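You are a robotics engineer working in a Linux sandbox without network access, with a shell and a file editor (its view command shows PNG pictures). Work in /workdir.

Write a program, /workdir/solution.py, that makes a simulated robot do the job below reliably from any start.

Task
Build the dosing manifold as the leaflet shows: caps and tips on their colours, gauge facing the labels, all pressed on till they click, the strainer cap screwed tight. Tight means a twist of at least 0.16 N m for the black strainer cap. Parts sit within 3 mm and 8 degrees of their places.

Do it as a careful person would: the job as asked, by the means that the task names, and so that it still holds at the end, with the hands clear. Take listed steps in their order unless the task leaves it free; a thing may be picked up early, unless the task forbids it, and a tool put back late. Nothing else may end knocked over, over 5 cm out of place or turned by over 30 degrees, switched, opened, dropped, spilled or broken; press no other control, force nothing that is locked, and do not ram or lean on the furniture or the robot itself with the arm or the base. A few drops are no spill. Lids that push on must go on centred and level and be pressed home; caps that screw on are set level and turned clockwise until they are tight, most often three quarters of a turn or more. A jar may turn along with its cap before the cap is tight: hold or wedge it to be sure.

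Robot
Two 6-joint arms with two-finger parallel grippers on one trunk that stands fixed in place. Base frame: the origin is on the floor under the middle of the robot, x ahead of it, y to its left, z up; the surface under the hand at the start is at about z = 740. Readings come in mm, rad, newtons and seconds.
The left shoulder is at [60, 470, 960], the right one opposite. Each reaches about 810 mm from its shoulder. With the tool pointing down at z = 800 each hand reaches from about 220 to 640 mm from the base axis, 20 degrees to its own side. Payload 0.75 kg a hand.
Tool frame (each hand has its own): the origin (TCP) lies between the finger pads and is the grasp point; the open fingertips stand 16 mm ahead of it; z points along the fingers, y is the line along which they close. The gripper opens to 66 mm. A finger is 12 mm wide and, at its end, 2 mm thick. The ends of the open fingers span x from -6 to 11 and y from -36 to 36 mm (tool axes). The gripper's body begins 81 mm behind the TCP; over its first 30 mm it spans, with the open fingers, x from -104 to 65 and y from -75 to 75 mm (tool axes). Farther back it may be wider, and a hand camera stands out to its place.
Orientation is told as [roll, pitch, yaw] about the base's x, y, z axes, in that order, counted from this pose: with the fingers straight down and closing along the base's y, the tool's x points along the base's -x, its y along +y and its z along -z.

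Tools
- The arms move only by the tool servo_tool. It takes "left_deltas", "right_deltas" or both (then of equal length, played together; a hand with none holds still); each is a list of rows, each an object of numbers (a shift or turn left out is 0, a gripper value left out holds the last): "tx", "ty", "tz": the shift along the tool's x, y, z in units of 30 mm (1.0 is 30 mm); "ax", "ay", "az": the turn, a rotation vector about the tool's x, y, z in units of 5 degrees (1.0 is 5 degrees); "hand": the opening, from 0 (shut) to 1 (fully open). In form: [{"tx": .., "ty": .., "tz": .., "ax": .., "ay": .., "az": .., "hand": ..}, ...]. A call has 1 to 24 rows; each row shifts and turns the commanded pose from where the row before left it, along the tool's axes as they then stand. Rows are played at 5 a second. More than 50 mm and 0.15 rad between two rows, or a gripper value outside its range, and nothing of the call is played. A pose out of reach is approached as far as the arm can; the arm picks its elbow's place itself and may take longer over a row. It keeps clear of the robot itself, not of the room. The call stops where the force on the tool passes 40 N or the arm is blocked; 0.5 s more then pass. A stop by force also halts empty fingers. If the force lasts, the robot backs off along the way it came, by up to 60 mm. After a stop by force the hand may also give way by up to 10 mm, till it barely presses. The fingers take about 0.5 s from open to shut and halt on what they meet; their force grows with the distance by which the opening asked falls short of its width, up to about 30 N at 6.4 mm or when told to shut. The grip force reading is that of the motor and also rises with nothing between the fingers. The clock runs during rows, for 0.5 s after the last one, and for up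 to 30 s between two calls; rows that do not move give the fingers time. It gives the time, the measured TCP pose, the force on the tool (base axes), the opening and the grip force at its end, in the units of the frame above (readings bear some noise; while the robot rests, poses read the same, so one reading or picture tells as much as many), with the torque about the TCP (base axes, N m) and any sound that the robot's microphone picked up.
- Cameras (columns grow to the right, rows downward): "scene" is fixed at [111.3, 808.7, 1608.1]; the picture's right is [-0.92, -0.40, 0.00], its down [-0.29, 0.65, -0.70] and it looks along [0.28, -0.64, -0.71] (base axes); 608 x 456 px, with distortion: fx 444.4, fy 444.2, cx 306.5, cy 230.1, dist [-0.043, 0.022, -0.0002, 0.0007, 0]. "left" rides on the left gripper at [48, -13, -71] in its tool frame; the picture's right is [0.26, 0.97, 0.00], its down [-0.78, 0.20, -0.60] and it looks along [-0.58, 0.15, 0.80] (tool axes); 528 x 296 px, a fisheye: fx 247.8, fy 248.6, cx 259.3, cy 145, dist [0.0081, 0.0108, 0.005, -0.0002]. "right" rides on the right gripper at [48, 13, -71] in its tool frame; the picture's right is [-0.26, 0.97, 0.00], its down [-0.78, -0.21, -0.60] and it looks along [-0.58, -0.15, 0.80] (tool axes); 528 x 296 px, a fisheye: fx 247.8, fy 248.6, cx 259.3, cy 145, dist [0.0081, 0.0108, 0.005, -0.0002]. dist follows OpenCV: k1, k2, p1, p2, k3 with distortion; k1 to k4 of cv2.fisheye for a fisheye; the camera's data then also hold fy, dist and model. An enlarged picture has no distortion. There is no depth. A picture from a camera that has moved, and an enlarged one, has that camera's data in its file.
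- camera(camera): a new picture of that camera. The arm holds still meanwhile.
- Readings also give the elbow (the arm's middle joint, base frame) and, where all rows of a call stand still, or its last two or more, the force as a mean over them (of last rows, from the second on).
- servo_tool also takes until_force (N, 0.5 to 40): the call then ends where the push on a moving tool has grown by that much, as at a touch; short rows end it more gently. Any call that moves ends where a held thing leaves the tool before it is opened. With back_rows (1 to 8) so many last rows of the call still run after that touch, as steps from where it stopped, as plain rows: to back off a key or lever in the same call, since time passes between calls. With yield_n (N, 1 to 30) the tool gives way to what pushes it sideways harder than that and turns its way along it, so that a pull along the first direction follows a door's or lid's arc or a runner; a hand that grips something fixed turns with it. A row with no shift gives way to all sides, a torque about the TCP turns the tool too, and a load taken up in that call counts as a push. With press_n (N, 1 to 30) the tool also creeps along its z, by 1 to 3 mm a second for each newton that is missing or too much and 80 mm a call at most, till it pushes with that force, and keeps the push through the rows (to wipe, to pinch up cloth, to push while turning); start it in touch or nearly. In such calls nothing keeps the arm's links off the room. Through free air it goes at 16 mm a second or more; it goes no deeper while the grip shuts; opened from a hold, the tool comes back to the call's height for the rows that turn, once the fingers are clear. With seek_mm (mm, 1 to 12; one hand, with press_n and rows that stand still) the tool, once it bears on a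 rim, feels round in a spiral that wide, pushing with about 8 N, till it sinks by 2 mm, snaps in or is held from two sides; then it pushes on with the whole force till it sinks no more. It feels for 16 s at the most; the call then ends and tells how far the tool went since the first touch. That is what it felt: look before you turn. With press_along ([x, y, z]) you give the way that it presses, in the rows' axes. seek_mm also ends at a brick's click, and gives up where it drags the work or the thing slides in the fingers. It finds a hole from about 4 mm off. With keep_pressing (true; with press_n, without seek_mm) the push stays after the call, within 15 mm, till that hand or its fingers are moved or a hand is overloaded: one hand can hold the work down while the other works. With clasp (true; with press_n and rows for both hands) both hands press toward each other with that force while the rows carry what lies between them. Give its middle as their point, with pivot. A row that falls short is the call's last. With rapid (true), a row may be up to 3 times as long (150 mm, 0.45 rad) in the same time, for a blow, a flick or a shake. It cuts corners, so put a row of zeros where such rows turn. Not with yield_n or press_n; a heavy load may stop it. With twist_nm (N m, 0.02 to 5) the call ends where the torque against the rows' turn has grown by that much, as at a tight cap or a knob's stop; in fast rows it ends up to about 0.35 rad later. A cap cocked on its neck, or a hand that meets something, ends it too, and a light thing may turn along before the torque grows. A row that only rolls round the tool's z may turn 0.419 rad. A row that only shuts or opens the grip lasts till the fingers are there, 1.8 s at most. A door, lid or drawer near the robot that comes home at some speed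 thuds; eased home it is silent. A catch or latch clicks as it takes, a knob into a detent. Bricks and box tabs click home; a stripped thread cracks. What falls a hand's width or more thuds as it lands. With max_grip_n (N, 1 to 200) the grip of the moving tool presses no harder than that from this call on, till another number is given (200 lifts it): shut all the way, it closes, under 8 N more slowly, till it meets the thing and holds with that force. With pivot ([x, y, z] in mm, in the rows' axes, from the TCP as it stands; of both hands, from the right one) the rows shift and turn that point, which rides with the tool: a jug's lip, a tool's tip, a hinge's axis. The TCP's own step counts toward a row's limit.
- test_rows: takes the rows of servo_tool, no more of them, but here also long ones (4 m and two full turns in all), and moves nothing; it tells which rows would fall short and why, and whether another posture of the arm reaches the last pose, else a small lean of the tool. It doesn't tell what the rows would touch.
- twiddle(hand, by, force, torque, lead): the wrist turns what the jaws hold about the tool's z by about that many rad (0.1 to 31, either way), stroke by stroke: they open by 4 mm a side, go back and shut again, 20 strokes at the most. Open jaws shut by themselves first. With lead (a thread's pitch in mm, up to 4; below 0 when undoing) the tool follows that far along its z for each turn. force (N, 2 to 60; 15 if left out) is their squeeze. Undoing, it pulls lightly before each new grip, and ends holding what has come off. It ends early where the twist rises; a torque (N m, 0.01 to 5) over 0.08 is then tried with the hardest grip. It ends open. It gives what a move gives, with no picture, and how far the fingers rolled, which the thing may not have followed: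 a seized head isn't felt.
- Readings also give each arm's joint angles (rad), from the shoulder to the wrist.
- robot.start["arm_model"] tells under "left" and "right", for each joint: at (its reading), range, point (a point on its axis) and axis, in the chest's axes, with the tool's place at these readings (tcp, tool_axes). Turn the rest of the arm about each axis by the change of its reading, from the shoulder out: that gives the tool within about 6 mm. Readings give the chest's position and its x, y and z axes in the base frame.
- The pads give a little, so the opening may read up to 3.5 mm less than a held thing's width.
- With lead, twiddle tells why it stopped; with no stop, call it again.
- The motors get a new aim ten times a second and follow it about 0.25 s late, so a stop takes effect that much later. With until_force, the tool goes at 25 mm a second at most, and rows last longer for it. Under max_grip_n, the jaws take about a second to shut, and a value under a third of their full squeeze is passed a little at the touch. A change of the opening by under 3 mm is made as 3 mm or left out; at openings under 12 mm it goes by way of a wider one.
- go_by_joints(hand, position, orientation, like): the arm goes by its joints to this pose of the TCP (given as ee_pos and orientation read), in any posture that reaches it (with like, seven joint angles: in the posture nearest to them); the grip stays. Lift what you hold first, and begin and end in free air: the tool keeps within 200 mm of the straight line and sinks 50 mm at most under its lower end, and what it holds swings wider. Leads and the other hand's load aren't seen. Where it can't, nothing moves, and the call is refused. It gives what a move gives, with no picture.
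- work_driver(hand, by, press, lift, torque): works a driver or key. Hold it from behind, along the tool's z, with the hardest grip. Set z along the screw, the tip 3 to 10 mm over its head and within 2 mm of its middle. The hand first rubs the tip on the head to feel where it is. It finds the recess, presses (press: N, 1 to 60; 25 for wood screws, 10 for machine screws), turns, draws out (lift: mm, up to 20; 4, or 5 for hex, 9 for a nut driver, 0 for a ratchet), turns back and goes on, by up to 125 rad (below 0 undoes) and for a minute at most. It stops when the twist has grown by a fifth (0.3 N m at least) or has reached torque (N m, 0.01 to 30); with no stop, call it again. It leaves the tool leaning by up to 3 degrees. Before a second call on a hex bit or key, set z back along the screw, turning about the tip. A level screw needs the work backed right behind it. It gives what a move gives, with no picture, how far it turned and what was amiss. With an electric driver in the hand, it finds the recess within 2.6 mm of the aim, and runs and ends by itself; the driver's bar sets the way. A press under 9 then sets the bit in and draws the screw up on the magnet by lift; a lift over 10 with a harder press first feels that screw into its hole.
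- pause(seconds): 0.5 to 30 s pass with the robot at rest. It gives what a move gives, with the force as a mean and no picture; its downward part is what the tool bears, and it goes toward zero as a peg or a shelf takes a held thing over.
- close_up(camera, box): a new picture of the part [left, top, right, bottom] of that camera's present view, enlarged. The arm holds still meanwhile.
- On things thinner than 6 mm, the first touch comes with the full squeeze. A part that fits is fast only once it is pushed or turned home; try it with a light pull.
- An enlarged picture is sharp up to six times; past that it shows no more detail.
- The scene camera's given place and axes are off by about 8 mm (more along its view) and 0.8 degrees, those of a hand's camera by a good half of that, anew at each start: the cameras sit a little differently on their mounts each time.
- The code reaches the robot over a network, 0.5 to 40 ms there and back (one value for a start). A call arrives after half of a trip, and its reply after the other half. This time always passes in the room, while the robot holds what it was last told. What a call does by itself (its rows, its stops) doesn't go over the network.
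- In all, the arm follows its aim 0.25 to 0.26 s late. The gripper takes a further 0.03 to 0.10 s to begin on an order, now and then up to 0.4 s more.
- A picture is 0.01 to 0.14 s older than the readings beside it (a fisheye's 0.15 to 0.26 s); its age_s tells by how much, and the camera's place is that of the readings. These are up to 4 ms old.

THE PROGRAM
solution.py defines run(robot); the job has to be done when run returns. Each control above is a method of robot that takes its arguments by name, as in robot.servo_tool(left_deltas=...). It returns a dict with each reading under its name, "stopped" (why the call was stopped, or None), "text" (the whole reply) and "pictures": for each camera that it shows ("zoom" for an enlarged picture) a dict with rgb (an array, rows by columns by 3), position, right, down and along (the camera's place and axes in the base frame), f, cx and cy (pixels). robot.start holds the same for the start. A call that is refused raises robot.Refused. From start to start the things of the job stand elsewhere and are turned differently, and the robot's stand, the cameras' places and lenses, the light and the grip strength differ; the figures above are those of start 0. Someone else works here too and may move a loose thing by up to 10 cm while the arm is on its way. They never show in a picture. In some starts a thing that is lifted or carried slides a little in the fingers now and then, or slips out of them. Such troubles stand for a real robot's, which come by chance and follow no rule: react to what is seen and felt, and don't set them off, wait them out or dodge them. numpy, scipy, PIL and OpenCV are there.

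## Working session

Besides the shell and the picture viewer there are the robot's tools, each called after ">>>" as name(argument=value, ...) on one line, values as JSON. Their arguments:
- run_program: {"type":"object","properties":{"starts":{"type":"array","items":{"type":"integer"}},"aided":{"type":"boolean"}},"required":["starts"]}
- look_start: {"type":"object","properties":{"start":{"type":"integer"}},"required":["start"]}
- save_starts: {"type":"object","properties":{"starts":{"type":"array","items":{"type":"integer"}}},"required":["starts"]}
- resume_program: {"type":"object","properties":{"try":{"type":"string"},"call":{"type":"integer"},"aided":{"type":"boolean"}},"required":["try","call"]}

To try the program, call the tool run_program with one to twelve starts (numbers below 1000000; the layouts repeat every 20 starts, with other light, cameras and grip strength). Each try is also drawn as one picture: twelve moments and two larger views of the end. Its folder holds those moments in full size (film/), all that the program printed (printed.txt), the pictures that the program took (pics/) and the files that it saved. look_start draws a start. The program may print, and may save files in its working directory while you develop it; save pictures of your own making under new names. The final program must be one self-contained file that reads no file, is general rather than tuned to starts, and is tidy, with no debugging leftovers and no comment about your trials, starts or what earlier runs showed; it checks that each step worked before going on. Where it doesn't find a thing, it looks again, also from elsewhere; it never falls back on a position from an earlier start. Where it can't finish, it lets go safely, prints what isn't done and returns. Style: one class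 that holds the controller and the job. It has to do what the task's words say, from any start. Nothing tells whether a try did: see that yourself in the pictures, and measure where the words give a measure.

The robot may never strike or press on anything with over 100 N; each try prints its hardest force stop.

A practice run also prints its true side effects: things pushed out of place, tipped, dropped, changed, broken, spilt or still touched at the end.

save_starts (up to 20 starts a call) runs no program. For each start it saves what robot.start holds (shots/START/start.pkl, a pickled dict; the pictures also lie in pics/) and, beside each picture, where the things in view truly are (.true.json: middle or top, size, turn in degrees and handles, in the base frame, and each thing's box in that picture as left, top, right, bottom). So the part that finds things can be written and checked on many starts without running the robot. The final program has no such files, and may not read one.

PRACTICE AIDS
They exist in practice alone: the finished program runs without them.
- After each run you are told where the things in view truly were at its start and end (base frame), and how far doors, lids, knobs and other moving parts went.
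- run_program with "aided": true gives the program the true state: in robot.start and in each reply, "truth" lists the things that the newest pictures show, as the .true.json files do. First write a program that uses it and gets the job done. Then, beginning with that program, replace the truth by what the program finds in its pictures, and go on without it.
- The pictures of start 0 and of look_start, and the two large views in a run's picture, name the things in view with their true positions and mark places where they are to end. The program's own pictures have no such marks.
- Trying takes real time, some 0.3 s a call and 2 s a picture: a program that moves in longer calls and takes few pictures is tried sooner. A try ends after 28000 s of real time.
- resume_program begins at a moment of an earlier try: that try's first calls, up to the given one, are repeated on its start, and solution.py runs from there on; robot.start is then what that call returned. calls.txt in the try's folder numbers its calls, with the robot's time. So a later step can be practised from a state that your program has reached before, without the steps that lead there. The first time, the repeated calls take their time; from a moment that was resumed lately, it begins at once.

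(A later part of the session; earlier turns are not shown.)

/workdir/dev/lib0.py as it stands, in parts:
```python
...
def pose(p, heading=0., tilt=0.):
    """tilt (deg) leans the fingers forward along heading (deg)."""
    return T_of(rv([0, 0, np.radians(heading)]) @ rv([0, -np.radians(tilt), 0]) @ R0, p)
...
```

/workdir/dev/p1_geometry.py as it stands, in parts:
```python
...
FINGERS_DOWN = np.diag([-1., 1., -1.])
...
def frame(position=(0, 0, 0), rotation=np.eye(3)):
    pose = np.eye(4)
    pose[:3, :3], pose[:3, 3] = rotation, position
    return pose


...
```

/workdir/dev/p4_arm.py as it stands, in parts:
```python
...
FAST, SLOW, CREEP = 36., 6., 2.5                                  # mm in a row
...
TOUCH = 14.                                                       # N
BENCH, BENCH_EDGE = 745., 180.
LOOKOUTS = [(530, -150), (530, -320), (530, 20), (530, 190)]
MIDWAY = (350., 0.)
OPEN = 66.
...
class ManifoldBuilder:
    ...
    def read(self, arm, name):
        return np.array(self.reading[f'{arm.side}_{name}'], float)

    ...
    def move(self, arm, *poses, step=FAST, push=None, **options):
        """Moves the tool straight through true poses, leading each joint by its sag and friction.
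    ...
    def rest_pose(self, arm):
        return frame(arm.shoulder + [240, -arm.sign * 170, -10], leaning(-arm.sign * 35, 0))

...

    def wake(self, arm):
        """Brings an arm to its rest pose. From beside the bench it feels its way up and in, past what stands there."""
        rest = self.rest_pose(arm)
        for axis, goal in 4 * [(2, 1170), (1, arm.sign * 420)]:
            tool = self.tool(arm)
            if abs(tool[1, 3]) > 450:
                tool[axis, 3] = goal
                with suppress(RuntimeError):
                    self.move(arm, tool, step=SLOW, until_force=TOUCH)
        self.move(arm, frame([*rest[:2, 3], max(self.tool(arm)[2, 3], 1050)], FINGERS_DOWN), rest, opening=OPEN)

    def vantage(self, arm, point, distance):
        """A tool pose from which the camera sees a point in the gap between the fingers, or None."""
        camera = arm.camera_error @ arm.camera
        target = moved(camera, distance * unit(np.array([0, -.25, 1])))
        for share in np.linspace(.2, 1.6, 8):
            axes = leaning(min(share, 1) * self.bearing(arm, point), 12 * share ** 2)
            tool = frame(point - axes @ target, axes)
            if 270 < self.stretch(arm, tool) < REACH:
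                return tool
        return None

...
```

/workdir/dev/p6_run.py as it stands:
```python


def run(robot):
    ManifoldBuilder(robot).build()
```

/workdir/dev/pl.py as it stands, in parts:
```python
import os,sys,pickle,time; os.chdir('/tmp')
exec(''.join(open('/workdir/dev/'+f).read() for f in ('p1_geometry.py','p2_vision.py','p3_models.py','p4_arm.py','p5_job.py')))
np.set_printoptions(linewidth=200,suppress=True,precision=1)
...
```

>>> run_program(starts=[51,1057,1079,1018,1007,1011,18,1010])

```text
start 51: the program ran to its end; ended at 23 s after 9 calls; force stops 0; side effects: none; picture: runs/034_start51/film.png
truly, at the start (base frame, mm): white venturi insert middle [615.0, 205.0, 766.0], turned -90.0 degrees; white venturi insert middle [615.0, 140.0, 766.0], turned -90.0 degrees; white venturi insert middle [615.0, -270.0, 766.0], turned -90.0 degrees; white venturi insert middle [615.0, -335.0, 766.0], turned -90.0 degrees; steel mesh strainer middle [625.0, 60.0, 766.0], turned -90.0 degrees; red valve cap middle [450.0, -275.0, 770.0], turned -90.0 degrees; red metering tip middle [525.0, 220.0, 763.0], turned -90.0 degrees; yellow valve cap middle [450.0, 145.0, 770.0], turned -90.0 degrees; yellow metering tip middle [525.0, -350.0, 763.0], turned -90.0 degrees; blue valve cap middle [450.0, -350.0, 770.0], turned -90.0 degrees; blue metering tip middle [525.0, 150.0, 763.0], turned -90.0 degrees; green valve cap middle [450.0, 220.0, 770.0], turned -90.0 degrees; green metering tip middle [525.0, -280.0, 763.0], turned -90.0 degrees; black strainer cap middle [625.0, -65.0, 769.0], turned -90.0 degrees; pressure gauge middle [625.0, -185.0, 784.0], turned -90.0 degrees; teal work t-shirt middle [561.0, 394.0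, 786.0], its own corners (two of the hem, then the upper outer ends) [[604.0, 492.0, 742.0], [585.0, 460.0, 741.0], [521.0, 491.0, 770.0], [535.0, 490.0, 744.0]], the middle of its top edge [539.0, 335.0, 819.0], 12% lying open
truly, at the end (base frame, mm): white venturi insert middle [615.0, 205.0, 766.0], turned -90.0 degrees; white venturi insert middle [615.0, 140.0, 766.0], turned -90.0 degrees; white venturi insert middle [615.0, -270.0, 766.0], turned -90.0 degrees; white venturi insert middle [615.0, -335.0, 766.0], turned -90.0 degrees; steel mesh strainer middle [625.0, 60.0, 766.0], turned -90.0 degrees; red valve cap middle [450.0, -275.0, 770.0], turned -90.0 degrees; red metering tip middle [525.0, 220.0, 763.0], turned -90.0 degrees; yellow valve cap middle [450.0, 145.0, 770.0], turned -90.0 degrees; yellow metering tip middle [525.0, -350.0, 763.0], turned -90.0 degrees; blue valve cap middle [450.0, -350.0, 770.0], turned -90.0 degrees; blue metering tip middle [525.0, 150.0, 763.0], turned -90.0 degrees; green valve cap middle [450.0, 220.0, 770.0], turned -90.0 degrees; green metering tip middle [525.0, -280.0, 763.0], turned -90.0 degrees; black strainer cap middle [625.0, -65.0, 769.0], turned -90.0 degrees; pressure gauge middle [625.0, -185.0, 784.0], turned -90.0 degrees; teal work t-shirt middle [561.0, 394.0, 786.0], its own corners (two of the hem, then the upper outer ends) [[604.0, 492.0, 742.0], [585.0, 460.0, 741.0], [521.0, 491.0, 770.0], [535.0, 490.0, 744.0]], the middle of its top edge [539.0, 335.0, 819.0], 12% lying open
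left [ 433.8  590.5 1014.5] [ 1.0 -0.8 -1.0]
 cam True [-0.1 -0.2 -0.1] [-7.5  1.0  5.9]
right [ 332.4 -253.4 1085.0] [1.7 1.9 0.9]
 cam True [ 0.1  0.0 -0.0] [-2.5  1.1  1.4]
    move 2 l d 156  err [  -0.4   -1.1 -150.0] F [ 1.0 -0.3  0.3] w 66.0 ["stopped in row 3 (left hand): the force on the tool changed by as much as was asked; the commanded pose now lies on the row's line, as far along as th"] 
    move 3 l d 169  err [ -0.6 163.2  -0.9] F [-10.5  -4.3  -4.7] w 66.0 ["stopped in row 3 (left hand): the force on the tool changed by as much as was asked; the commanded pose now lies on the row's line, as far along as th"] 
    move 4 l d 151  err [  -0.4   -3.0 -145.1] F [7.1 2.0 3.8] w 66.0 ["stopped in row 3 (left hand): the force on the tool changed by as much as was asked; the commanded pose now lies on the row's line, as far along as th"] 
    move 13 l d 160  err [ 1.4  2.1 -2.5] F [-10.7   1.3  -3.4] w 66.0  
    move 18 l d 195  err [-0.7 -0.3  0.5] F [-0.3 -0.3  3.2] w 66.0  
      fit find_camera_error  [1] q 0.97 93 d [-0.1  0.4  0.1]
    move 23 r d 147  err [1.9 2.3 4.5] F [2.6 0.4 5.2] w 66.0  
      fit find_camera_error  [2] q 1.00 96 d [ 0.1  0.1 -0.7]

start 1057: the program ran to its end; ended at 28 s after 11 calls; force stops 0; side effects: none; picture: runs/034_start1057/film.png
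truly, at the start (base frame, mm): white venturi insert middle [615.0, 205.0, 766.0], turned -90.0 degrees; white venturi insert middle [615.0, 140.0, 766.0], turned -90.0 degrees; white venturi insert middle [615.0, -270.0, 766.0], turned -90.0 degrees; white venturi insert middle [615.0, -335.0, 766.0], turned -90.0 degrees; steel mesh strainer middle [625.0, 60.0, 766.0], turned -90.0 degrees; red valve cap middle [450.0, -275.0, 770.0], turned -90.0 degrees; red metering tip middle [525.0, 220.0, 763.0], turned -90.0 degrees; yellow valve cap middle [450.0, 145.0, 770.0], turned -90.0 degrees; yellow metering tip middle [525.0, -350.0, 763.0], turned -90.0 degrees; blue valve cap middle [450.0, -350.0, 770.0], turned -90.0 degrees; blue metering tip middle [525.0, 150.0, 763.0], turned -90.0 degrees; green valve cap middle [450.0, 220.0, 770.0], turned -90.0 degrees; green metering tip middle [525.0, -280.0, 763.0], turned -90.0 degrees; black strainer cap middle [625.0, -65.0, 769.0], turned -90.0 degrees; pressure gauge middle [625.0, -185.0, 784.0], turned -90.0 degrees; manifold block middle [490.0, -62.0, 780.0], turned -90.0 degrees
truly, at the end (base frame, mm): white venturi insert middle [615.0, 205.0, 766.0], turned -90.0 degrees; white venturi insert middle [615.0, 140.0, 766.0], turned -90.0 degrees; white venturi insert middle [615.0, -270.0, 766.0], turned -90.0 degrees; white venturi insert middle [615.0, -335.0, 766.0], turned -90.0 degrees; steel mesh strainer middle [625.0, 60.0, 766.0], turned -90.0 degrees; red valve cap middle [450.0, -275.0, 770.0], turned -90.0 degrees; red metering tip middle [525.0, 220.0, 763.0], turned -90.0 degrees; yellow valve cap middle [450.0, 145.0, 770.0], turned -90.0 degrees; yellow metering tip middle [525.0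, -350.0, 763.0], turned -90.0 degrees; blue valve cap middle [450.0, -350.0, 770.0], turned -90.0 degrees; blue metering tip middle [525.0, 150.0, 763.0], turned -90.0 degrees; green valve cap middle [450.0, 220.0, 770.0], turned -90.0 degrees; green metering tip middle [525.0, -280.0, 763.0], turned -90.0 degrees; black strainer cap middle [625.0, -65.0, 769.0], turned -90.0 degrees; pressure gauge middle [625.0, -185.0, 784.0], turned -90.0 degrees; teal work t-shirt middle [561.0, 394.0, 786.0], its own corners (two of the hem, then the upper outer ends) [[604.0, 492.0, 742.0], [585.0, 460.0, 741.0], [521.0, 490.0, 770.0], [536.0, 490.0, 744.0]], the middle of its top edge [539.0, 335.0, 819.0], 12% lying open
left [ 454.3  621.1 1121.7] [-1.6 -0.8 -2.1]
 cam True [ 0.1 -0.1  0.3] [ 2.3 -2.9 -1.7]
right [ 387.7 -285.5 1005.8] [ 0.2 -0.2  0.0]
 cam True [-0.2 -0.2  0.5] [ 1.9 -2.9  1.0]
    move 4 l d 48  err [-1.3 -0.5  8.2] F [-2.3 -1.4 -1.7] w 66.0 ["stopped in row 12 (left hand): the force on the tool changed by as much as was asked; the commanded pose now lies on the row's line, as far along as t"] 
    move 5 l d 201  err [ -0.4 198.8  -1.5] F [-8.5 -4.1 -9.1] w 66.0 ["stopped in row 2 (left hand): the force on the tool changed by as much as was asked; the commanded pose now lies on the row's line, as far along as th"] 
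    move 6 l d 7  err [0.1 0.1 1.7] F [-8.4 -4.2 -8.5] w 66.0 ["stopped in row 3 (left hand): the force on the tool changed by as much as was asked; the commanded pose now lies on the row's line, as far along as th"] 
    move 7 l d 199  err [  0.8 195.4  -0.9] F [-7.1 -3.9 -8.2] w 66.0 ["stopped in row 3 (left hand): the force on the tool changed by as much as was asked; the commanded pose now lies on the row's line, as far along as th"] 
    move 8 l d 1  err [0.1 0.0 1.0] F [7.3 2.6 5.9] w 66.0  
    move 18 l d 195  err [ 0.8  2.7 -1.2] F [-9.4  1.4 -8.2] w 66.0  
    move 23 l d 295  err [-2.2 -3.4 -0.6] F [-1.2  0.2  3.5] w 66.0  
      fit find_camera_error  [1] q 0.94 96 d [ 0.1 -0.3 -0.1]
    move 28 r d 105  err [1.6 2.0 5.5] F [1.4 0.2 5.3] w 66.0  
      fit find_camera_error  [2] q 0.99 96 d [ 0.2 -0.2  0.2]

start 1079: the program ran to its end; ended at 23 s after 13 calls; force stops 0; side effects: none; picture: runs/034_start1079/film.png
truly, at the start (base frame, mm): white venturi insert middle [615.0, 205.0, 766.0], turned -90.0 degrees; white venturi insert middle [615.0, 140.0, 766.0], turned -90.0 degrees; white venturi insert middle [615.0, -270.0, 766.0], turned -90.0 degrees; white venturi insert middle [615.0, -335.0, 766.0], turned -90.0 degrees; steel mesh strainer middle [625.0, 60.0, 766.0], turned -90.0 degrees; red valve cap middle [450.0, -275.0, 770.0], turned -90.0 degrees; red metering tip middle [525.0, 220.0, 763.0], turned -90.0 degrees; yellow valve cap middle [450.0, 145.0, 770.0], turned -90.0 degrees; yellow metering tip middle [525.0, -350.0, 763.0], turned -90.0 degrees; blue valve cap middle [450.0, -350.0, 770.0], turned -90.0 degrees; blue metering tip middle [525.0, 150.0, 763.0], turned -90.0 degrees; green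 valve cap middle [450.0, 220.0, 770.0], turned -90.0 degrees; green metering tip middle [525.0, -280.0, 763.0], turned -90.0 degrees; black strainer cap middle [625.0, -65.0, 769.0], turned -90.0 degrees; pressure gauge middle [625.0, -185.0, 784.0], turned -90.0 degrees; manifold block middle [490.0, -62.0, 780.0], turned -90.0 degrees
truly, at the end (base frame, mm): white venturi insert middle [615.0, 205.0, 766.0], turned -90.0 degrees; white venturi insert middle [615.0, 140.0, 766.0], turned -90.0 degrees; white venturi insert middle [615.0, -270.0, 766.0], turned -90.0 degrees; white venturi insert middle [615.0, -335.0, 766.0], turned -90.0 degrees; steel mesh strainer middle [625.0, 60.0, 766.0], turned -90.0 degrees; red valve cap middle [450.0, -275.0, 770.0], turned -90.0 degrees; red metering tip middle [525.0, 220.0, 763.0], turned -90.0 degrees; yellow valve cap middle [450.0, 145.0, 770.0], turned -90.0 degrees; yellow metering tip middle [525.0, -350.0, 763.0], turned -90.0 degrees; blue valve cap middle [450.0, -350.0, 770.0], turned -90.0 degrees; blue metering tip middle [525.0, 150.0, 763.0], turned -90.0 degrees; green valve cap middle [450.0, 220.0, 770.0], turned -90.0 degrees; green metering tip middle [525.0, -280.0, 763.0], turned -90.0 degrees; black strainer cap middle [625.0, -65.0, 769.0], turned -90.0 degrees; pressure gauge middle [625.0, -185.0, 784.0], turned -90.0 degrees; teal work t-shirt middle [561.0, 394.0, 786.0], its own corners (two of the hem, then the upper outer ends) [[604.0, 492.0, 742.0], [585.0, 460.0, 741.0], [521.0, 491.0, 770.0], [535.0, 490.0, 744.0]], the middle of its top edge [539.0, 335.0, 819.0], 12% lying open
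left [ 374.7  655.3 1135.4] [-0.1 -1.0  3.8]
 cam True [ 0.0 -0.1 -0.1] [-7.4 -1.1  4.1]
right [ 307.9 -172.7 1087.2] [0.3 0.5 0.6]
 cam True [-0.1 -0.1  0.1] [-1.7 -1.2 11.9]
    move 3 l d 35  err [-0.1 -0.6  5.2] F [-1.4 -1.6 -2.0] w 65.8 ["stopped in row 9 (left hand): the force on the tool changed by as much as was asked; the commanded pose now lies on the row's line, as far along as th"] 
    move 4 l d 235  err [  0.2 230.1  -1.2] F [-6.7 -5.0 -8.5] w 65.8 ["stopped in row 3 (left hand): the force on the tool changed by as much as was asked; the commanded pose now lies on the row's line, as far along as th"] 
    move 5 l d 4  err [ 2.0  1.1 -0.8] F [-1.2 -1.5 -1.3] w 65.8 ["stopped in row 4 (left hand): the force on the tool changed by as much as was asked; the commanded pose now lies on the row's line, as far along as th"] 
    move 6 l d 231  err [ -0.6 226.1  -0.6] F [-8.3 -5.6 -8.9] w 65.8 ["stopped in row 3 (left hand): the force on the tool changed by as much as was asked; the commanded pose now lies on the row's line, as far along as th"] 
    move 8 l d 1  err [ 2.0  1.2 -1.4] F [-8.8 -5.0 -8.9] w 65.8  
    move 9 l d 227  err [ -0.6 222.1  -0.4] F [-8.6 -5.9 -9.7] w 65.8 ["stopped in row 3 (left hand): the force on the tool changed by as much as was asked; the commanded pose now lies on the row's line, as far along as th"] 
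    move 10 l d 2  err [ 2.0  0.6 -1.6] F [-7.4 -5.2 -8.4] w 65.8  
    move 12 l d 223  err [ -2.2 217.6   0.3] F [-7.6 -4.1 -6.3] w 65.8 ["stopped in row 3 (left hand): the force on the tool changed by as much as was asked; the commanded pose now lies on the row's line, as far along as th"] 
    move 18 l d 410  err [ 0.7  0.0 -0.5] F [ 2.7 -1.6  4.0] w 65.8  
      fit find_camera_error  [1] q 0.97 93 d [ 0.4 -0.2 -1.7]
    move 23 r d 188  err [1.2 1.1 5.2] F [0.4 0.6 3.9] w 66.0  
      fit find_camera_error  [2] q 1.00 92 d [ 0.4  0.3 -1.3]

start 1018: the program ran to its end; ended at 24 s after 7 calls; force stops 0; side effects: none; picture: runs/034_start1018/film.png
truly, at the start (base frame, mm): white venturi insert middle [615.0, 205.0, 766.0], turned -90.0 degrees; white venturi insert middle [615.0, 140.0, 766.0], turned -90.0 degrees; white venturi insert middle [615.0, -270.0, 766.0], turned -90.0 degrees; white venturi insert middle [615.0, -335.0, 766.0], turned -90.0 degrees; steel mesh strainer middle [625.0, 60.0, 766.0], turned -90.0 degrees; red valve cap middle [450.0, -275.0, 770.0], turned -90.0 degrees; red metering tip middle [525.0, 220.0, 763.0], turned -90.0 degrees; yellow valve cap middle [450.0, 145.0, 770.0], turned -90.0 degrees; yellow metering tip middle [525.0, -350.0, 763.0], turned -90.0 degrees; blue valve cap middle [450.0, -350.0, 770.0], turned -90.0 degrees; blue metering tip middle [525.0, 150.0, 763.0], turned -90.0 degrees; green valve cap middle [450.0, 220.0, 770.0], turned -90.0 degrees; green metering tip middle [525.0, -280.0, 763.0], turned -90.0 degrees; black strainer cap middle [625.0, -65.0, 769.0], turned -90.0 degrees; pressure gauge middle [625.0, -185.0, 784.0], turned -90.0 degrees; manifold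 block middle [490.0, -62.0, 780.0], turned -90.0 degrees
truly, at the end (base frame, mm): white venturi insert middle [615.0, 205.0, 766.0], turned -90.0 degrees; white venturi insert middle [615.0, 140.0, 766.0], turned -90.0 degrees; white venturi insert middle [615.0, -270.0, 766.0], turned -90.0 degrees; white venturi insert middle [615.0, -335.0, 766.0], turned -90.0 degrees; steel mesh strainer middle [625.0, 60.0, 766.0], turned -90.0 degrees; red valve cap middle [450.0, -275.0, 770.0], turned -90.0 degrees; red metering tip middle [525.0, 220.0, 763.0], turned -90.0 degrees; yellow valve cap middle [450.0, 145.0, 770.0], turned -90.0 degrees; yellow metering tip middle [525.0, -350.0, 763.0], turned -90.0 degrees; blue valve cap middle [450.0, -350.0, 770.0], turned -90.0 degrees; blue metering tip middle [525.0, 150.0, 763.0], turned -90.0 degrees; green valve cap middle [450.0, 220.0, 770.0], turned -90.0 degrees; green metering tip middle [525.0, -280.0, 763.0], turned -90.0 degrees; black strainer cap middle [625.0, -65.0, 769.0], turned -90.0 degrees; pressure gauge middle [625.0, -185.0, 784.0], turned -90.0 degrees; teal work t-shirt middle [561.0, 394.0, 786.0], its own corners (two of the hem, then the upper outer ends) [[604.0, 492.0, 742.0], [585.0, 460.0, 741.0], [521.0, 490.0, 770.0], [536.0, 490.0, 744.0]], the middle of its top edge [539.0, 335.0, 819.0], 12% lying open
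left [ 373.7  603.7 1076.8] [-4.9 -4.9  3.0]
 cam True [ 0.0 -0.5 -0.3] [-5.3  3.4  6.4]
right [ 350.1 -227.9 1067.1] [0.9 1.0 0.7]
 cam True [ 0.1 -0.1  0.5] [3.9 0.3 2.2]
    move 5 l d 93  err [-1.2 -1.1  6.0] F [4.0 1.8 5.0] w 65.5 ["stopped in row 18 (left hand): the force on the tool changed by as much as was asked; the commanded pose now lies on the row's line, as far along as t"] 
    move 14 l d 183  err [ 1.0  1.0 -1.1] F [-5.2  1.3 -6.4] w 65.5  
    move 19 l d 266  err [-0.5 -1.0  1.8] F [ 0.8 -1.1  5.4] w 65.5  
      fit find_camera_error  [1] q 0.99 93 d [ 0.0  0.5 -0.5]
    move 24 r d 146  err [1.3 1.1 4.8] F [1.6 0.5 5.0] w 66.0  
      fit find_camera_error  [2] q 0.97 96 d [ 0.1 -0.5 -0.7]

start 1007: the program ran to its end; ended at 26 s after 9 calls; force stops 0; side effects: none; picture: runs/034_start1007/film.png
truly, at the start (base frame, mm): white venturi insert middle [615.0, 205.0, 766.0], turned -90.0 degrees; white venturi insert middle [615.0, 140.0, 766.0], turned -90.0 degrees; white venturi insert middle [615.0, -270.0, 766.0], turned -90.0 degrees; white venturi insert middle [615.0, -335.0, 766.0], turned -90.0 degrees; steel mesh strainer middle [625.0, 60.0, 766.0], turned -90.0 degrees; red valve cap middle [450.0, -275.0, 770.0], turned -90.0 degrees; red metering tip middle [525.0, 220.0, 763.0], turned -90.0 degrees; yellow valve cap middle [450.0, 145.0, 770.0], turned -90.0 degrees; yellow metering tip middle [525.0, -350.0, 763.0], turned -90.0 degrees; blue valve cap middle [450.0, -350.0, 770.0], turned -90.0 degrees; blue metering tip middle [525.0, 150.0, 763.0], turned -90.0 degrees; green valve cap middle [450.0, 220.0, 770.0], turned -90.0 degrees; green metering tip middle [525.0, -280.0, 763.0], turned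 -90.0 degrees; black strainer cap middle [625.0, -65.0, 769.0], turned -90.0 degrees; pressure gauge middle [625.0, -185.0, 784.0], turned -90.0 degrees; manifold block middle [490.0, -62.0, 780.0], turned -90.0 degrees
truly, at the end (base frame, mm): white venturi insert middle [615.0, 205.0, 766.0], turned -90.0 degrees; white venturi insert middle [615.0, 140.0, 766.0], turned -90.0 degrees; white venturi insert middle [615.0, -270.0, 766.0], turned -90.0 degrees; white venturi insert middle [615.0, -335.0, 766.0], turned -90.0 degrees; steel mesh strainer middle [625.0, 60.0, 766.0], turned -90.0 degrees; red valve cap middle [450.0, -275.0, 770.0], turned -90.0 degrees; red metering tip middle [525.0, 220.0, 763.0], turned -90.0 degrees; yellow valve cap middle [450.0, 145.0, 770.0], turned -90.0 degrees; yellow metering tip middle [525.0, -350.0, 763.0], turned -90.0 degrees; blue valve cap middle [450.0, -350.0, 770.0], turned -90.0 degrees; blue metering tip middle [525.0, 150.0, 763.0], turned -90.0 degrees; green valve cap middle [450.0, 220.0, 770.0], turned -90.0 degrees; green metering tip middle [525.0, -280.0, 763.0], turned -90.0 degrees; black strainer cap middle [625.0, -65.0, 769.0], turned -90.0 degrees; pressure gauge middle [625.0, -185.0, 784.0], turned -90.0 degrees; teal work t-shirt middle [561.0, 394.0, 786.0], its own corners (two of the hem, then the upper outer ends) [[604.0, 492.0, 742.0], [585.0, 460.0, 741.0], [521.0, 491.0, 770.0], [535.0, 490.0, 744.0]], the middle of its top edge [539.0, 335.0, 819.0], 12% lying open
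left [ 369.9  616.3 1103.5] [-2.5 -3.7  3.7]
 cam True [-0.4  0.0  0.6] [ 1.5  0.4 -1.1]
right [ 355.1 -219.1 1019.5] [-0.1 -0.3  0.0]
 cam True [-0.0  0.1  0.5] [-3.9 -0.9  4.1]
    move 4 l d 66  err [-1.0 -0.8  5.1] F [ -8.5  -4.4 -10.3] w 65.7  
    move 5 l d 196  err [ -1.3 191.5   0.6] F [-6.0 -3.4 -5.7] w 65.7 ["stopped in row 3 (left hand): the force on the tool changed by as much as was asked; the commanded pose now lies on the row's line, as far along as th"] 
    move 7 l d 6  err [ 1.9  1.1 -0.2] F [7.6 4.1 7.8] w 65.7  
    move 16 l d 193  err [-0.2 -0.3 -0.6] F [-8.4  1.8 -8.8] w 65.7  
    move 21 l d 259  err [-0.2  0.1  1.1] F [1.1 0.4 4.7] w 65.7  
      fit find_camera_error  [1] q 0.96 96 d [ 0.2 -0.3 -1.8]
    move 26 r d 120  err [2.0 0.6 4.3] F [1.3 1.2 5.1] w 66.1  
      fit find_camera_error  [2] q 0.99 95 d [ 0.1 -0.2 -0.4]

start 1011: the program ran to its end; ended at 25 s after 9 calls; force stops 0; side effects: none; picture: runs/034_start1011/film.png
truly, at the start (base frame, mm): white venturi insert middle [615.0, 205.0, 766.0], turned -90.0 degrees; white venturi insert middle [615.0, 140.0, 766.0], turned -90.0 degrees; white venturi insert middle [615.0, -270.0, 766.0], turned -90.0 degrees; white venturi insert middle [615.0, -335.0, 766.0], turned -90.0 degrees; steel mesh strainer middle [625.0, 60.0, 766.0], turned -90.0 degrees; red valve cap middle [450.0, -275.0, 770.0], turned -90.0 degrees; red metering tip middle [525.0, 220.0, 763.0], turned -90.0 degrees; yellow valve cap middle [450.0, 145.0, 770.0], turned -90.0 degrees; yellow metering tip middle [525.0, -350.0, 763.0], turned -90.0 degrees; blue valve cap middle [450.0, -350.0, 770.0], turned -90.0 degrees; blue metering tip middle [525.0, 150.0, 763.0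], turned -90.0 degrees; green valve cap middle [450.0, 220.0, 770.0], turned -90.0 degrees; green metering tip middle [525.0, -280.0, 763.0], turned -90.0 degrees; black strainer cap middle [625.0, -65.0, 769.0], turned -90.0 degrees; pressure gauge middle [625.0, -185.0, 784.0], turned -90.0 degrees; manifold block middle [490.0, -62.0, 780.0], turned -90.0 degrees
truly, at the end (base frame, mm): white venturi insert middle [615.0, 205.0, 766.0], turned -90.0 degrees; white venturi insert middle [615.0, 140.0, 766.0], turned -90.0 degrees; white venturi insert middle [615.0, -270.0, 766.0], turned -90.0 degrees; white venturi insert middle [615.0, -335.0, 766.0], turned -90.0 degrees; steel mesh strainer middle [625.0, 60.0, 766.0], turned -90.0 degrees; red valve cap middle [450.0, -275.0, 770.0], turned -90.0 degrees; red metering tip middle [525.0, 220.0, 763.0], turned -90.0 degrees; yellow valve cap middle [450.0, 145.0, 770.0], turned -90.0 degrees; yellow metering tip middle [525.0, -350.0, 763.0], turned -90.0 degrees; blue valve cap middle [450.0, -350.0, 770.0], turned -90.0 degrees; blue metering tip middle [525.0, 150.0, 763.0], turned -90.0 degrees; green valve cap middle [450.0, 220.0, 770.0], turned -90.0 degrees; green metering tip middle [525.0, -280.0, 763.0], turned -90.0 degrees; black strainer cap middle [625.0, -65.0, 769.0], turned -90.0 degrees; pressure gauge middle [625.0, -185.0, 784.0], turned -90.0 degrees; teal work t-shirt middle [561.0, 394.0, 786.0], its own corners (two of the hem, then the upper outer ends) [[604.0, 492.0, 742.0], [585.0, 460.0, 741.0], [521.0, 491.0, 770.0], [535.0, 490.0, 744.0]], the middle of its top edge [539.0, 335.0, 819.0], 12% lying open
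left [ 390.0  618.6 1121.6] [-0.8 -1.7  1.5]
 cam True [-0.2 -0.2 -0.3] [ 2.7 -5.2 -4.4]
right [ 348.3 -231.4 1077.9] [0.8 0.9 0.1]
 cam True [ 0.0 -0.1  0.1] [ 3.0 -0.3  0.6]
    move 3 l d 48  err [-1.1 -0.3  5.1] F [0.0 0.1 1.3] w 66.0 ["stopped in row 10 (left hand): the force on the tool changed by as much as was asked; the commanded pose now lies on the row's line, as far along as t"] 
    move 4 l d 198  err [ -0.0 194.3  -2.7] F [-6.2 -3.0 -5.5] w 66.0 ["stopped in row 3 (left hand): the force on the tool changed by as much as was asked; the commanded pose now lies on the row's line, as far along as th"] 
    move 6 l d 2  err [0.2 0.4 2.3] F [7.1 2.6 7.2] w 66.0  
    move 15 l d 195  err [ 1.3  1.4 -3.9] F [-8.3  1.6 -7.3] w 66.0  
    move 20 l d 266  err [-0.1 -0.1 -0.3] F [-1.2  0.9  1.8] w 66.0  
      fit find_camera_error  [1] q 0.96 96 d [-0.1  0.2  0.0]
    move 24 r d 153  err [2.9 1.3 5.4] F [0.5 1.0 6.6] w 66.0  
      fit find_camera_error  [2] q 0.98 96 d [ 0.5  0.1 -1.2]

start 18: the program ran to its end; ended at 23 s after 7 calls; force stops 0; side effects: none; picture: runs/034_start18/film.png
truly, at the start (base frame, mm): white venturi insert middle [615.0, 205.0, 766.0], turned -90.0 degrees; white venturi insert middle [615.0, 140.0, 766.0], turned -90.0 degrees; white venturi insert middle [615.0, -270.0, 766.0], turned -90.0 degrees; white venturi insert middle [615.0, -335.0, 766.0], turned -90.0 degrees; steel mesh strainer middle [625.0, 60.0, 766.0], turned -90.0 degrees; red valve cap middle [450.0, -275.0, 770.0], turned -90.0 degrees; red metering tip middle [525.0, 220.0, 763.0], turned -90.0 degrees; yellow valve cap middle [450.0, 145.0, 770.0], turned -90.0 degrees; yellow metering tip middle [525.0, -350.0, 763.0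], turned -90.0 degrees; blue valve cap middle [450.0, -350.0, 770.0], turned -90.0 degrees; blue metering tip middle [525.0, 150.0, 763.0], turned -90.0 degrees; green valve cap middle [450.0, 220.0, 770.0], turned -90.0 degrees; green metering tip middle [525.0, -280.0, 763.0], turned -90.0 degrees; black strainer cap middle [625.0, -65.0, 769.0], turned -90.0 degrees; pressure gauge middle [625.0, -185.0, 784.0], turned -90.0 degrees; manifold block middle [490.0, -62.0, 780.0], turned -90.0 degrees
truly, at the end (base frame, mm): white venturi insert middle [615.0, 205.0, 766.0], turned -90.0 degrees; white venturi insert middle [615.0, 140.0, 766.0], turned -90.0 degrees; white venturi insert middle [615.0, -270.0, 766.0], turned -90.0 degrees; white venturi insert middle [615.0, -335.0, 766.0], turned -90.0 degrees; steel mesh strainer middle [625.0, 60.0, 766.0], turned -90.0 degrees; red valve cap middle [450.0, -275.0, 770.0], turned -90.0 degrees; red metering tip middle [525.0, 220.0, 763.0], turned -90.0 degrees; yellow valve cap middle [450.0, 145.0, 770.0], turned -90.0 degrees; yellow metering tip middle [525.0, -350.0, 763.0], turned -90.0 degrees; blue valve cap middle [450.0, -350.0, 770.0], turned -90.0 degrees; blue metering tip middle [525.0, 150.0, 763.0], turned -90.0 degrees; green valve cap middle [450.0, 220.0, 770.0], turned -90.0 degrees; green metering tip middle [525.0, -280.0, 763.0], turned -90.0 degrees; black strainer cap middle [625.0, -65.0, 769.0], turned -90.0 degrees; pressure gauge middle [625.0, -185.0, 784.0], turned -90.0 degrees; teal work t-shirt middle [561.0, 394.0, 786.0], its own corners (two of the hem, then the upper outer ends) [[604.0, 492.0, 742.0], [585.0, 460.0, 741.0], [521.0, 490.0, 770.0], [536.0, 490.0, 744.0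]], the middle of its top edge [539.0, 335.0, 819.0], 12% lying open
left [ 370.0  609.5 1099.0] [-5.0 -6.2  3.5]
 cam True [-0.2 -0.0 -0.6] [ 5.4  3.6 -2.1]
right [ 348.3 -286.8 1042.7] [1.2 1.5 1.4]
 cam True [ 0.4 -0.0 -0.1] [ 4.0  0.1 -1.4]
    move 4 l d 71  err [-0.6 -0.6  4.2] F [4.6 2.7 7.8] w 65.4 ["stopped in row 14 (left hand): the force on the tool changed by as much as was asked; the commanded pose now lies on the row's line, as far along as t"] 
    move 13 l d 189  err [ 0.1  0.8 -2.8] F [-7.9  2.2 -7.2] w 65.4  
    move 18 l d 262  err [ 0.2 -0.3  0.5] F [ 0.4 -1.0  4.4] w 65.4  
      fit find_camera_error  [1] q 0.98 96 d [ 0.4 -0.2 -1.1]
    move 23 r d 106  err [1.9 1.2 4.0] F [1.6 0.8 5.6] w 66.1  
      fit find_camera_error  [2] q 0.98 96 d [ 0.0  0.3 -0.4]

start 1010: the program ran to its end; ended at 25 s after 13 calls; force stops 0; side effects: none; picture: runs/034_start1010/film.png
truly, at the start (base frame, mm): white venturi insert middle [615.0, 205.0, 766.0], turned -90.0 degrees; white venturi insert middle [615.0, 140.0, 766.0], turned -90.0 degrees; white venturi insert middle [615.0, -270.0, 766.0], turned -90.0 degrees; white venturi insert middle [615.0, -335.0, 766.0], turned -90.0 degrees; steel mesh strainer middle [625.0, 60.0, 766.0], turned -90.0 degrees; red valve cap middle [450.0, -275.0, 770.0], turned -90.0 degrees; red metering tip middle [525.0, 220.0, 763.0], turned -90.0 degrees; yellow valve cap middle [450.0, 145.0, 770.0], turned -90.0 degrees; yellow metering tip middle [525.0, -350.0, 763.0], turned -90.0 degrees; blue valve cap middle [450.0, -350.0, 770.0], turned -90.0 degrees; blue metering tip middle [525.0, 150.0, 763.0], turned -90.0 degrees; green valve cap middle [450.0, 220.0, 770.0], turned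 -90.0 degrees; green metering tip middle [525.0, -280.0, 763.0], turned -90.0 degrees; black strainer cap middle [625.0, -65.0, 769.0], turned -90.0 degrees; pressure gauge middle [625.0, -185.0, 784.0], turned -90.0 degrees; manifold block middle [490.0, -62.0, 780.0], turned -90.0 degrees
truly, at the end (base frame, mm): white venturi insert middle [615.0, 205.0, 766.0], turned -90.0 degrees; white venturi insert middle [615.0, 140.0, 766.0], turned -90.0 degrees; white venturi insert middle [615.0, -270.0, 766.0], turned -90.0 degrees; white venturi insert middle [615.0, -335.0, 766.0], turned -90.0 degrees; steel mesh strainer middle [625.0, 60.0, 766.0], turned -90.0 degrees; red valve cap middle [450.0, -275.0, 770.0], turned -90.0 degrees; red metering tip middle [525.0, 220.0, 763.0], turned -90.0 degrees; yellow valve cap middle [450.0, 145.0, 770.0], turned -90.0 degrees; yellow metering tip middle [525.0, -350.0, 763.0], turned -90.0 degrees; blue valve cap middle [450.0, -350.0, 770.0], turned -90.0 degrees; blue metering tip middle [525.0, 150.0, 763.0], turned -90.0 degrees; green valve cap middle [450.0, 220.0, 770.0], turned -90.0 degrees; green metering tip middle [525.0, -280.0, 763.0], turned -90.0 degrees; black strainer cap middle [625.0, -65.0, 769.0], turned -90.0 degrees; pressure gauge middle [625.0, -185.0, 784.0], turned -90.0 degrees; teal work t-shirt middle [561.0, 394.0, 786.0], its own corners (two of the hem, then the upper outer ends) [[604.0, 492.0, 742.0], [585.0, 460.0, 741.0], [521.0, 490.0, 770.0], [536.0, 490.0, 744.0]], the middle of its top edge [539.0, 335.0, 819.0], 12% lying open
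left [ 369.0  611.8 1098.6] [-5.0 -5.3  3.3]
 cam True [-0.4 -0.1 -0.1] [ 2.3 -3.5  0.7]
right [ 292.4 -198.9 1099.8] [1.2 0.4 1.1]
 cam True [0.4 0.0 0.2] [-2.1 -1.5 10.2]
    move 4 l d 71  err [-1.2 -0.4  5.6] F [-8.1 -3.2 -9.2] w 65.7  
    move 6 l d 191  err [ -1.0 188.1  -0.1] F [-6.1 -3.3 -5.2] w 65.7 ["stopped in row 3 (left hand): the force on the tool changed by as much as was asked; the commanded pose now lies on the row's line, as far along as th"] 
    move 7 l d 6  err [ 1.8  1.6 -1.9] F [0.8 0.1 0.6] w 65.7 ["stopped in row 5 (left hand): the force on the tool changed by as much as was asked; the commanded pose now lies on the row's line, as far along as th"] 
    move 9 l d 190  err [ -0.4 172.2  -0.9] F [-4.7 -3.6 -5.0] w 65.7 ["stopped in row 5 (left hand): the force on the tool changed by as much as was asked; the commanded pose now lies on the row's line, as far along as th"] 
    move 10 l d 3  err [ 1.6  1.0 -1.5] F [-7.8 -4.5 -9.5] w 65.7  
    move 12 l d 173  err [ -0.6 169.2  -0.7] F [-6.7 -3.3 -6.1] w 65.7 ["stopped in row 3 (left hand): the force on the tool changed by as much as was asked; the commanded pose now lies on the row's line, as far along as th"] 
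    move 13 l d 2  err [ 1.6  0.6 -1.7] F [-7.9 -4.0 -9.4] w 65.7  
    move 14 l d 170  err [ -1.6 164.5   0.8] F [-4.5 -2.0 -3.5] w 65.7 ["stopped in row 3 (left hand): the force on the tool changed by as much as was asked; the commanded pose now lies on the row's line, as far along as th"] 
    move 20 l d 366  err [ 0.3  1.1 -1.7] F [0.7 1.2 3.9] w 65.7  
      fit find_camera_error  [1] q 0.95 96 d [ 0.3  0.3 -1.5]
    move 25 r d 181  err [1.2 1.8 4.0] F [1.6 1.2 4.5] w 66.0  
      fit find_camera_error  [2] q 0.97 93 d [-0.3 -0.4  0.5]
```

```bash
cd /workdir/dev; python - <<'E'
import re
s=open('p4_arm.py').read()
old=s[s.index("    def wake(self, arm):"):s.index("    def vantage(")]
new='''    def wake(self, arm):
        """Brings an arm to its rest pose. From beside the bench it feels its way up or in, past what stands there."""
        rest = self.rest_pose(arm)
        for axis, goal in 6 * [(2, HIGH), (1, arm.sign * (BESIDE - 30))]:
            tool = self.tool(arm)
            if abs(tool[1, 3]) > BESIDE and tool[2, 3] < HIGH - 10:
                tool[axis, 3] = goal
                with suppress(RuntimeError):
                    self.move(arm, tool, step=SLOW, until_force=TOUCH)
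        self.move(arm, frame([*rest[:2, 3], max(self.tool(arm)[2, 3], 1050)], FINGERS_DOWN), rest, opening=OPEN)

'''
s=s.replace(old,new)
s=s.replace("BENCH, BENCH_EDGE = 745., 180.\n","BENCH, BENCH_EDGE, BESIDE, HIGH = 745., 180., 450., 1170.        # mm of z, x, y, z\n")
open('p4_arm.py','w').write(s)
E
awk 'length>120{print FILENAME": "FNR": "length": "$0}' p1_geometry.py p2_vision.py p3_models.py p4_arm.py p5_job.py p6_run.py; python -m pyflakes --version 2>&1 | head -1; ls /workdir/runs | tail -30
```

```text
p2_vision.py: 248: 121:     """Pairs of score and pose of a model in each patch of the view's nearer ground, given how it rests at the origin."""
p4_arm.py: 134: 125:             arm.command = between(arm.command, forward(self.joints(arm) + sag + ways * friction, arm.shoulder)[0], arm.drift)
p4_arm.py: 191: 124:         guesses = [(turned_about(moved(pose, shape.grip * UP), np.cross(pose[:3, 2], UP)) @ pose, .01)] * int(upright(pose))
p4_arm.py: 231: 131:         rows += self.holders + [(*moved(self.manifold, [*INLET_NUT[:2], 0])[:2], INLET_NUT[2], self.manifold[2, 3] + INLET_NUT[3])]
p4_arm.py: 262: 128:         asides = abs((np.degrees(np.arctan2(-poses[:, 0, 1], poses[:, 1, 1])) - self.bearing(arm, at[:3, 3]) + 180) % 360 - 180)
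p4_arm.py: 270: 126:             if not 220 < stretch < reach or joints[1] > LOWEST_LIFT or joints[4] > 2.1 or joints[4] * np.cos(joints[3]) < .25:
p5_job.py: 49: 122:             found = sorted(distinct(found, shape)[:len(alike)], key=lambda entry: -entry[1][:3, 3] @ self.manifold[:3, 1])
p5_job.py: 98: 121:         """Pairs of cost and pose for a part on a free spot: standing or, at more cost, with its top toward the robot."""
p5_job.py: 110: 123:                                             shape.clear - shape.seat + 5, FULL_REACH if shape.kind == 'lid' else REACH - 4)
p5_job.py: 265: 124:         self.move(arm, turned_about(arm.site[:3, 3], -np.radians(degrees) * UP) @ self.aim(arm, height), step=45, push=push)
p5_job.py: 306: 126:         elif part.pose[2, 3] - seat[2, 3] < (1.5 if shape.male or shape.kind == 'lid' else 2.5) and (part.fast or shape.male):
python3.13: No module named pyflakes
025_start31
026_start32
026_start33
026_start34
027_start35
027_start36
027_start37
027_start38
027_start39
027_start40
027_start41
027_start42
027_start43
027_start44
027_start45
027_start46
028_start47
028_start48
028_start49
028_start50
028_start51
028_start52
034_start1007
034_start1010
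034_start1011
034_start1018
034_start1057
034_start1079
034_start18
034_start51
```

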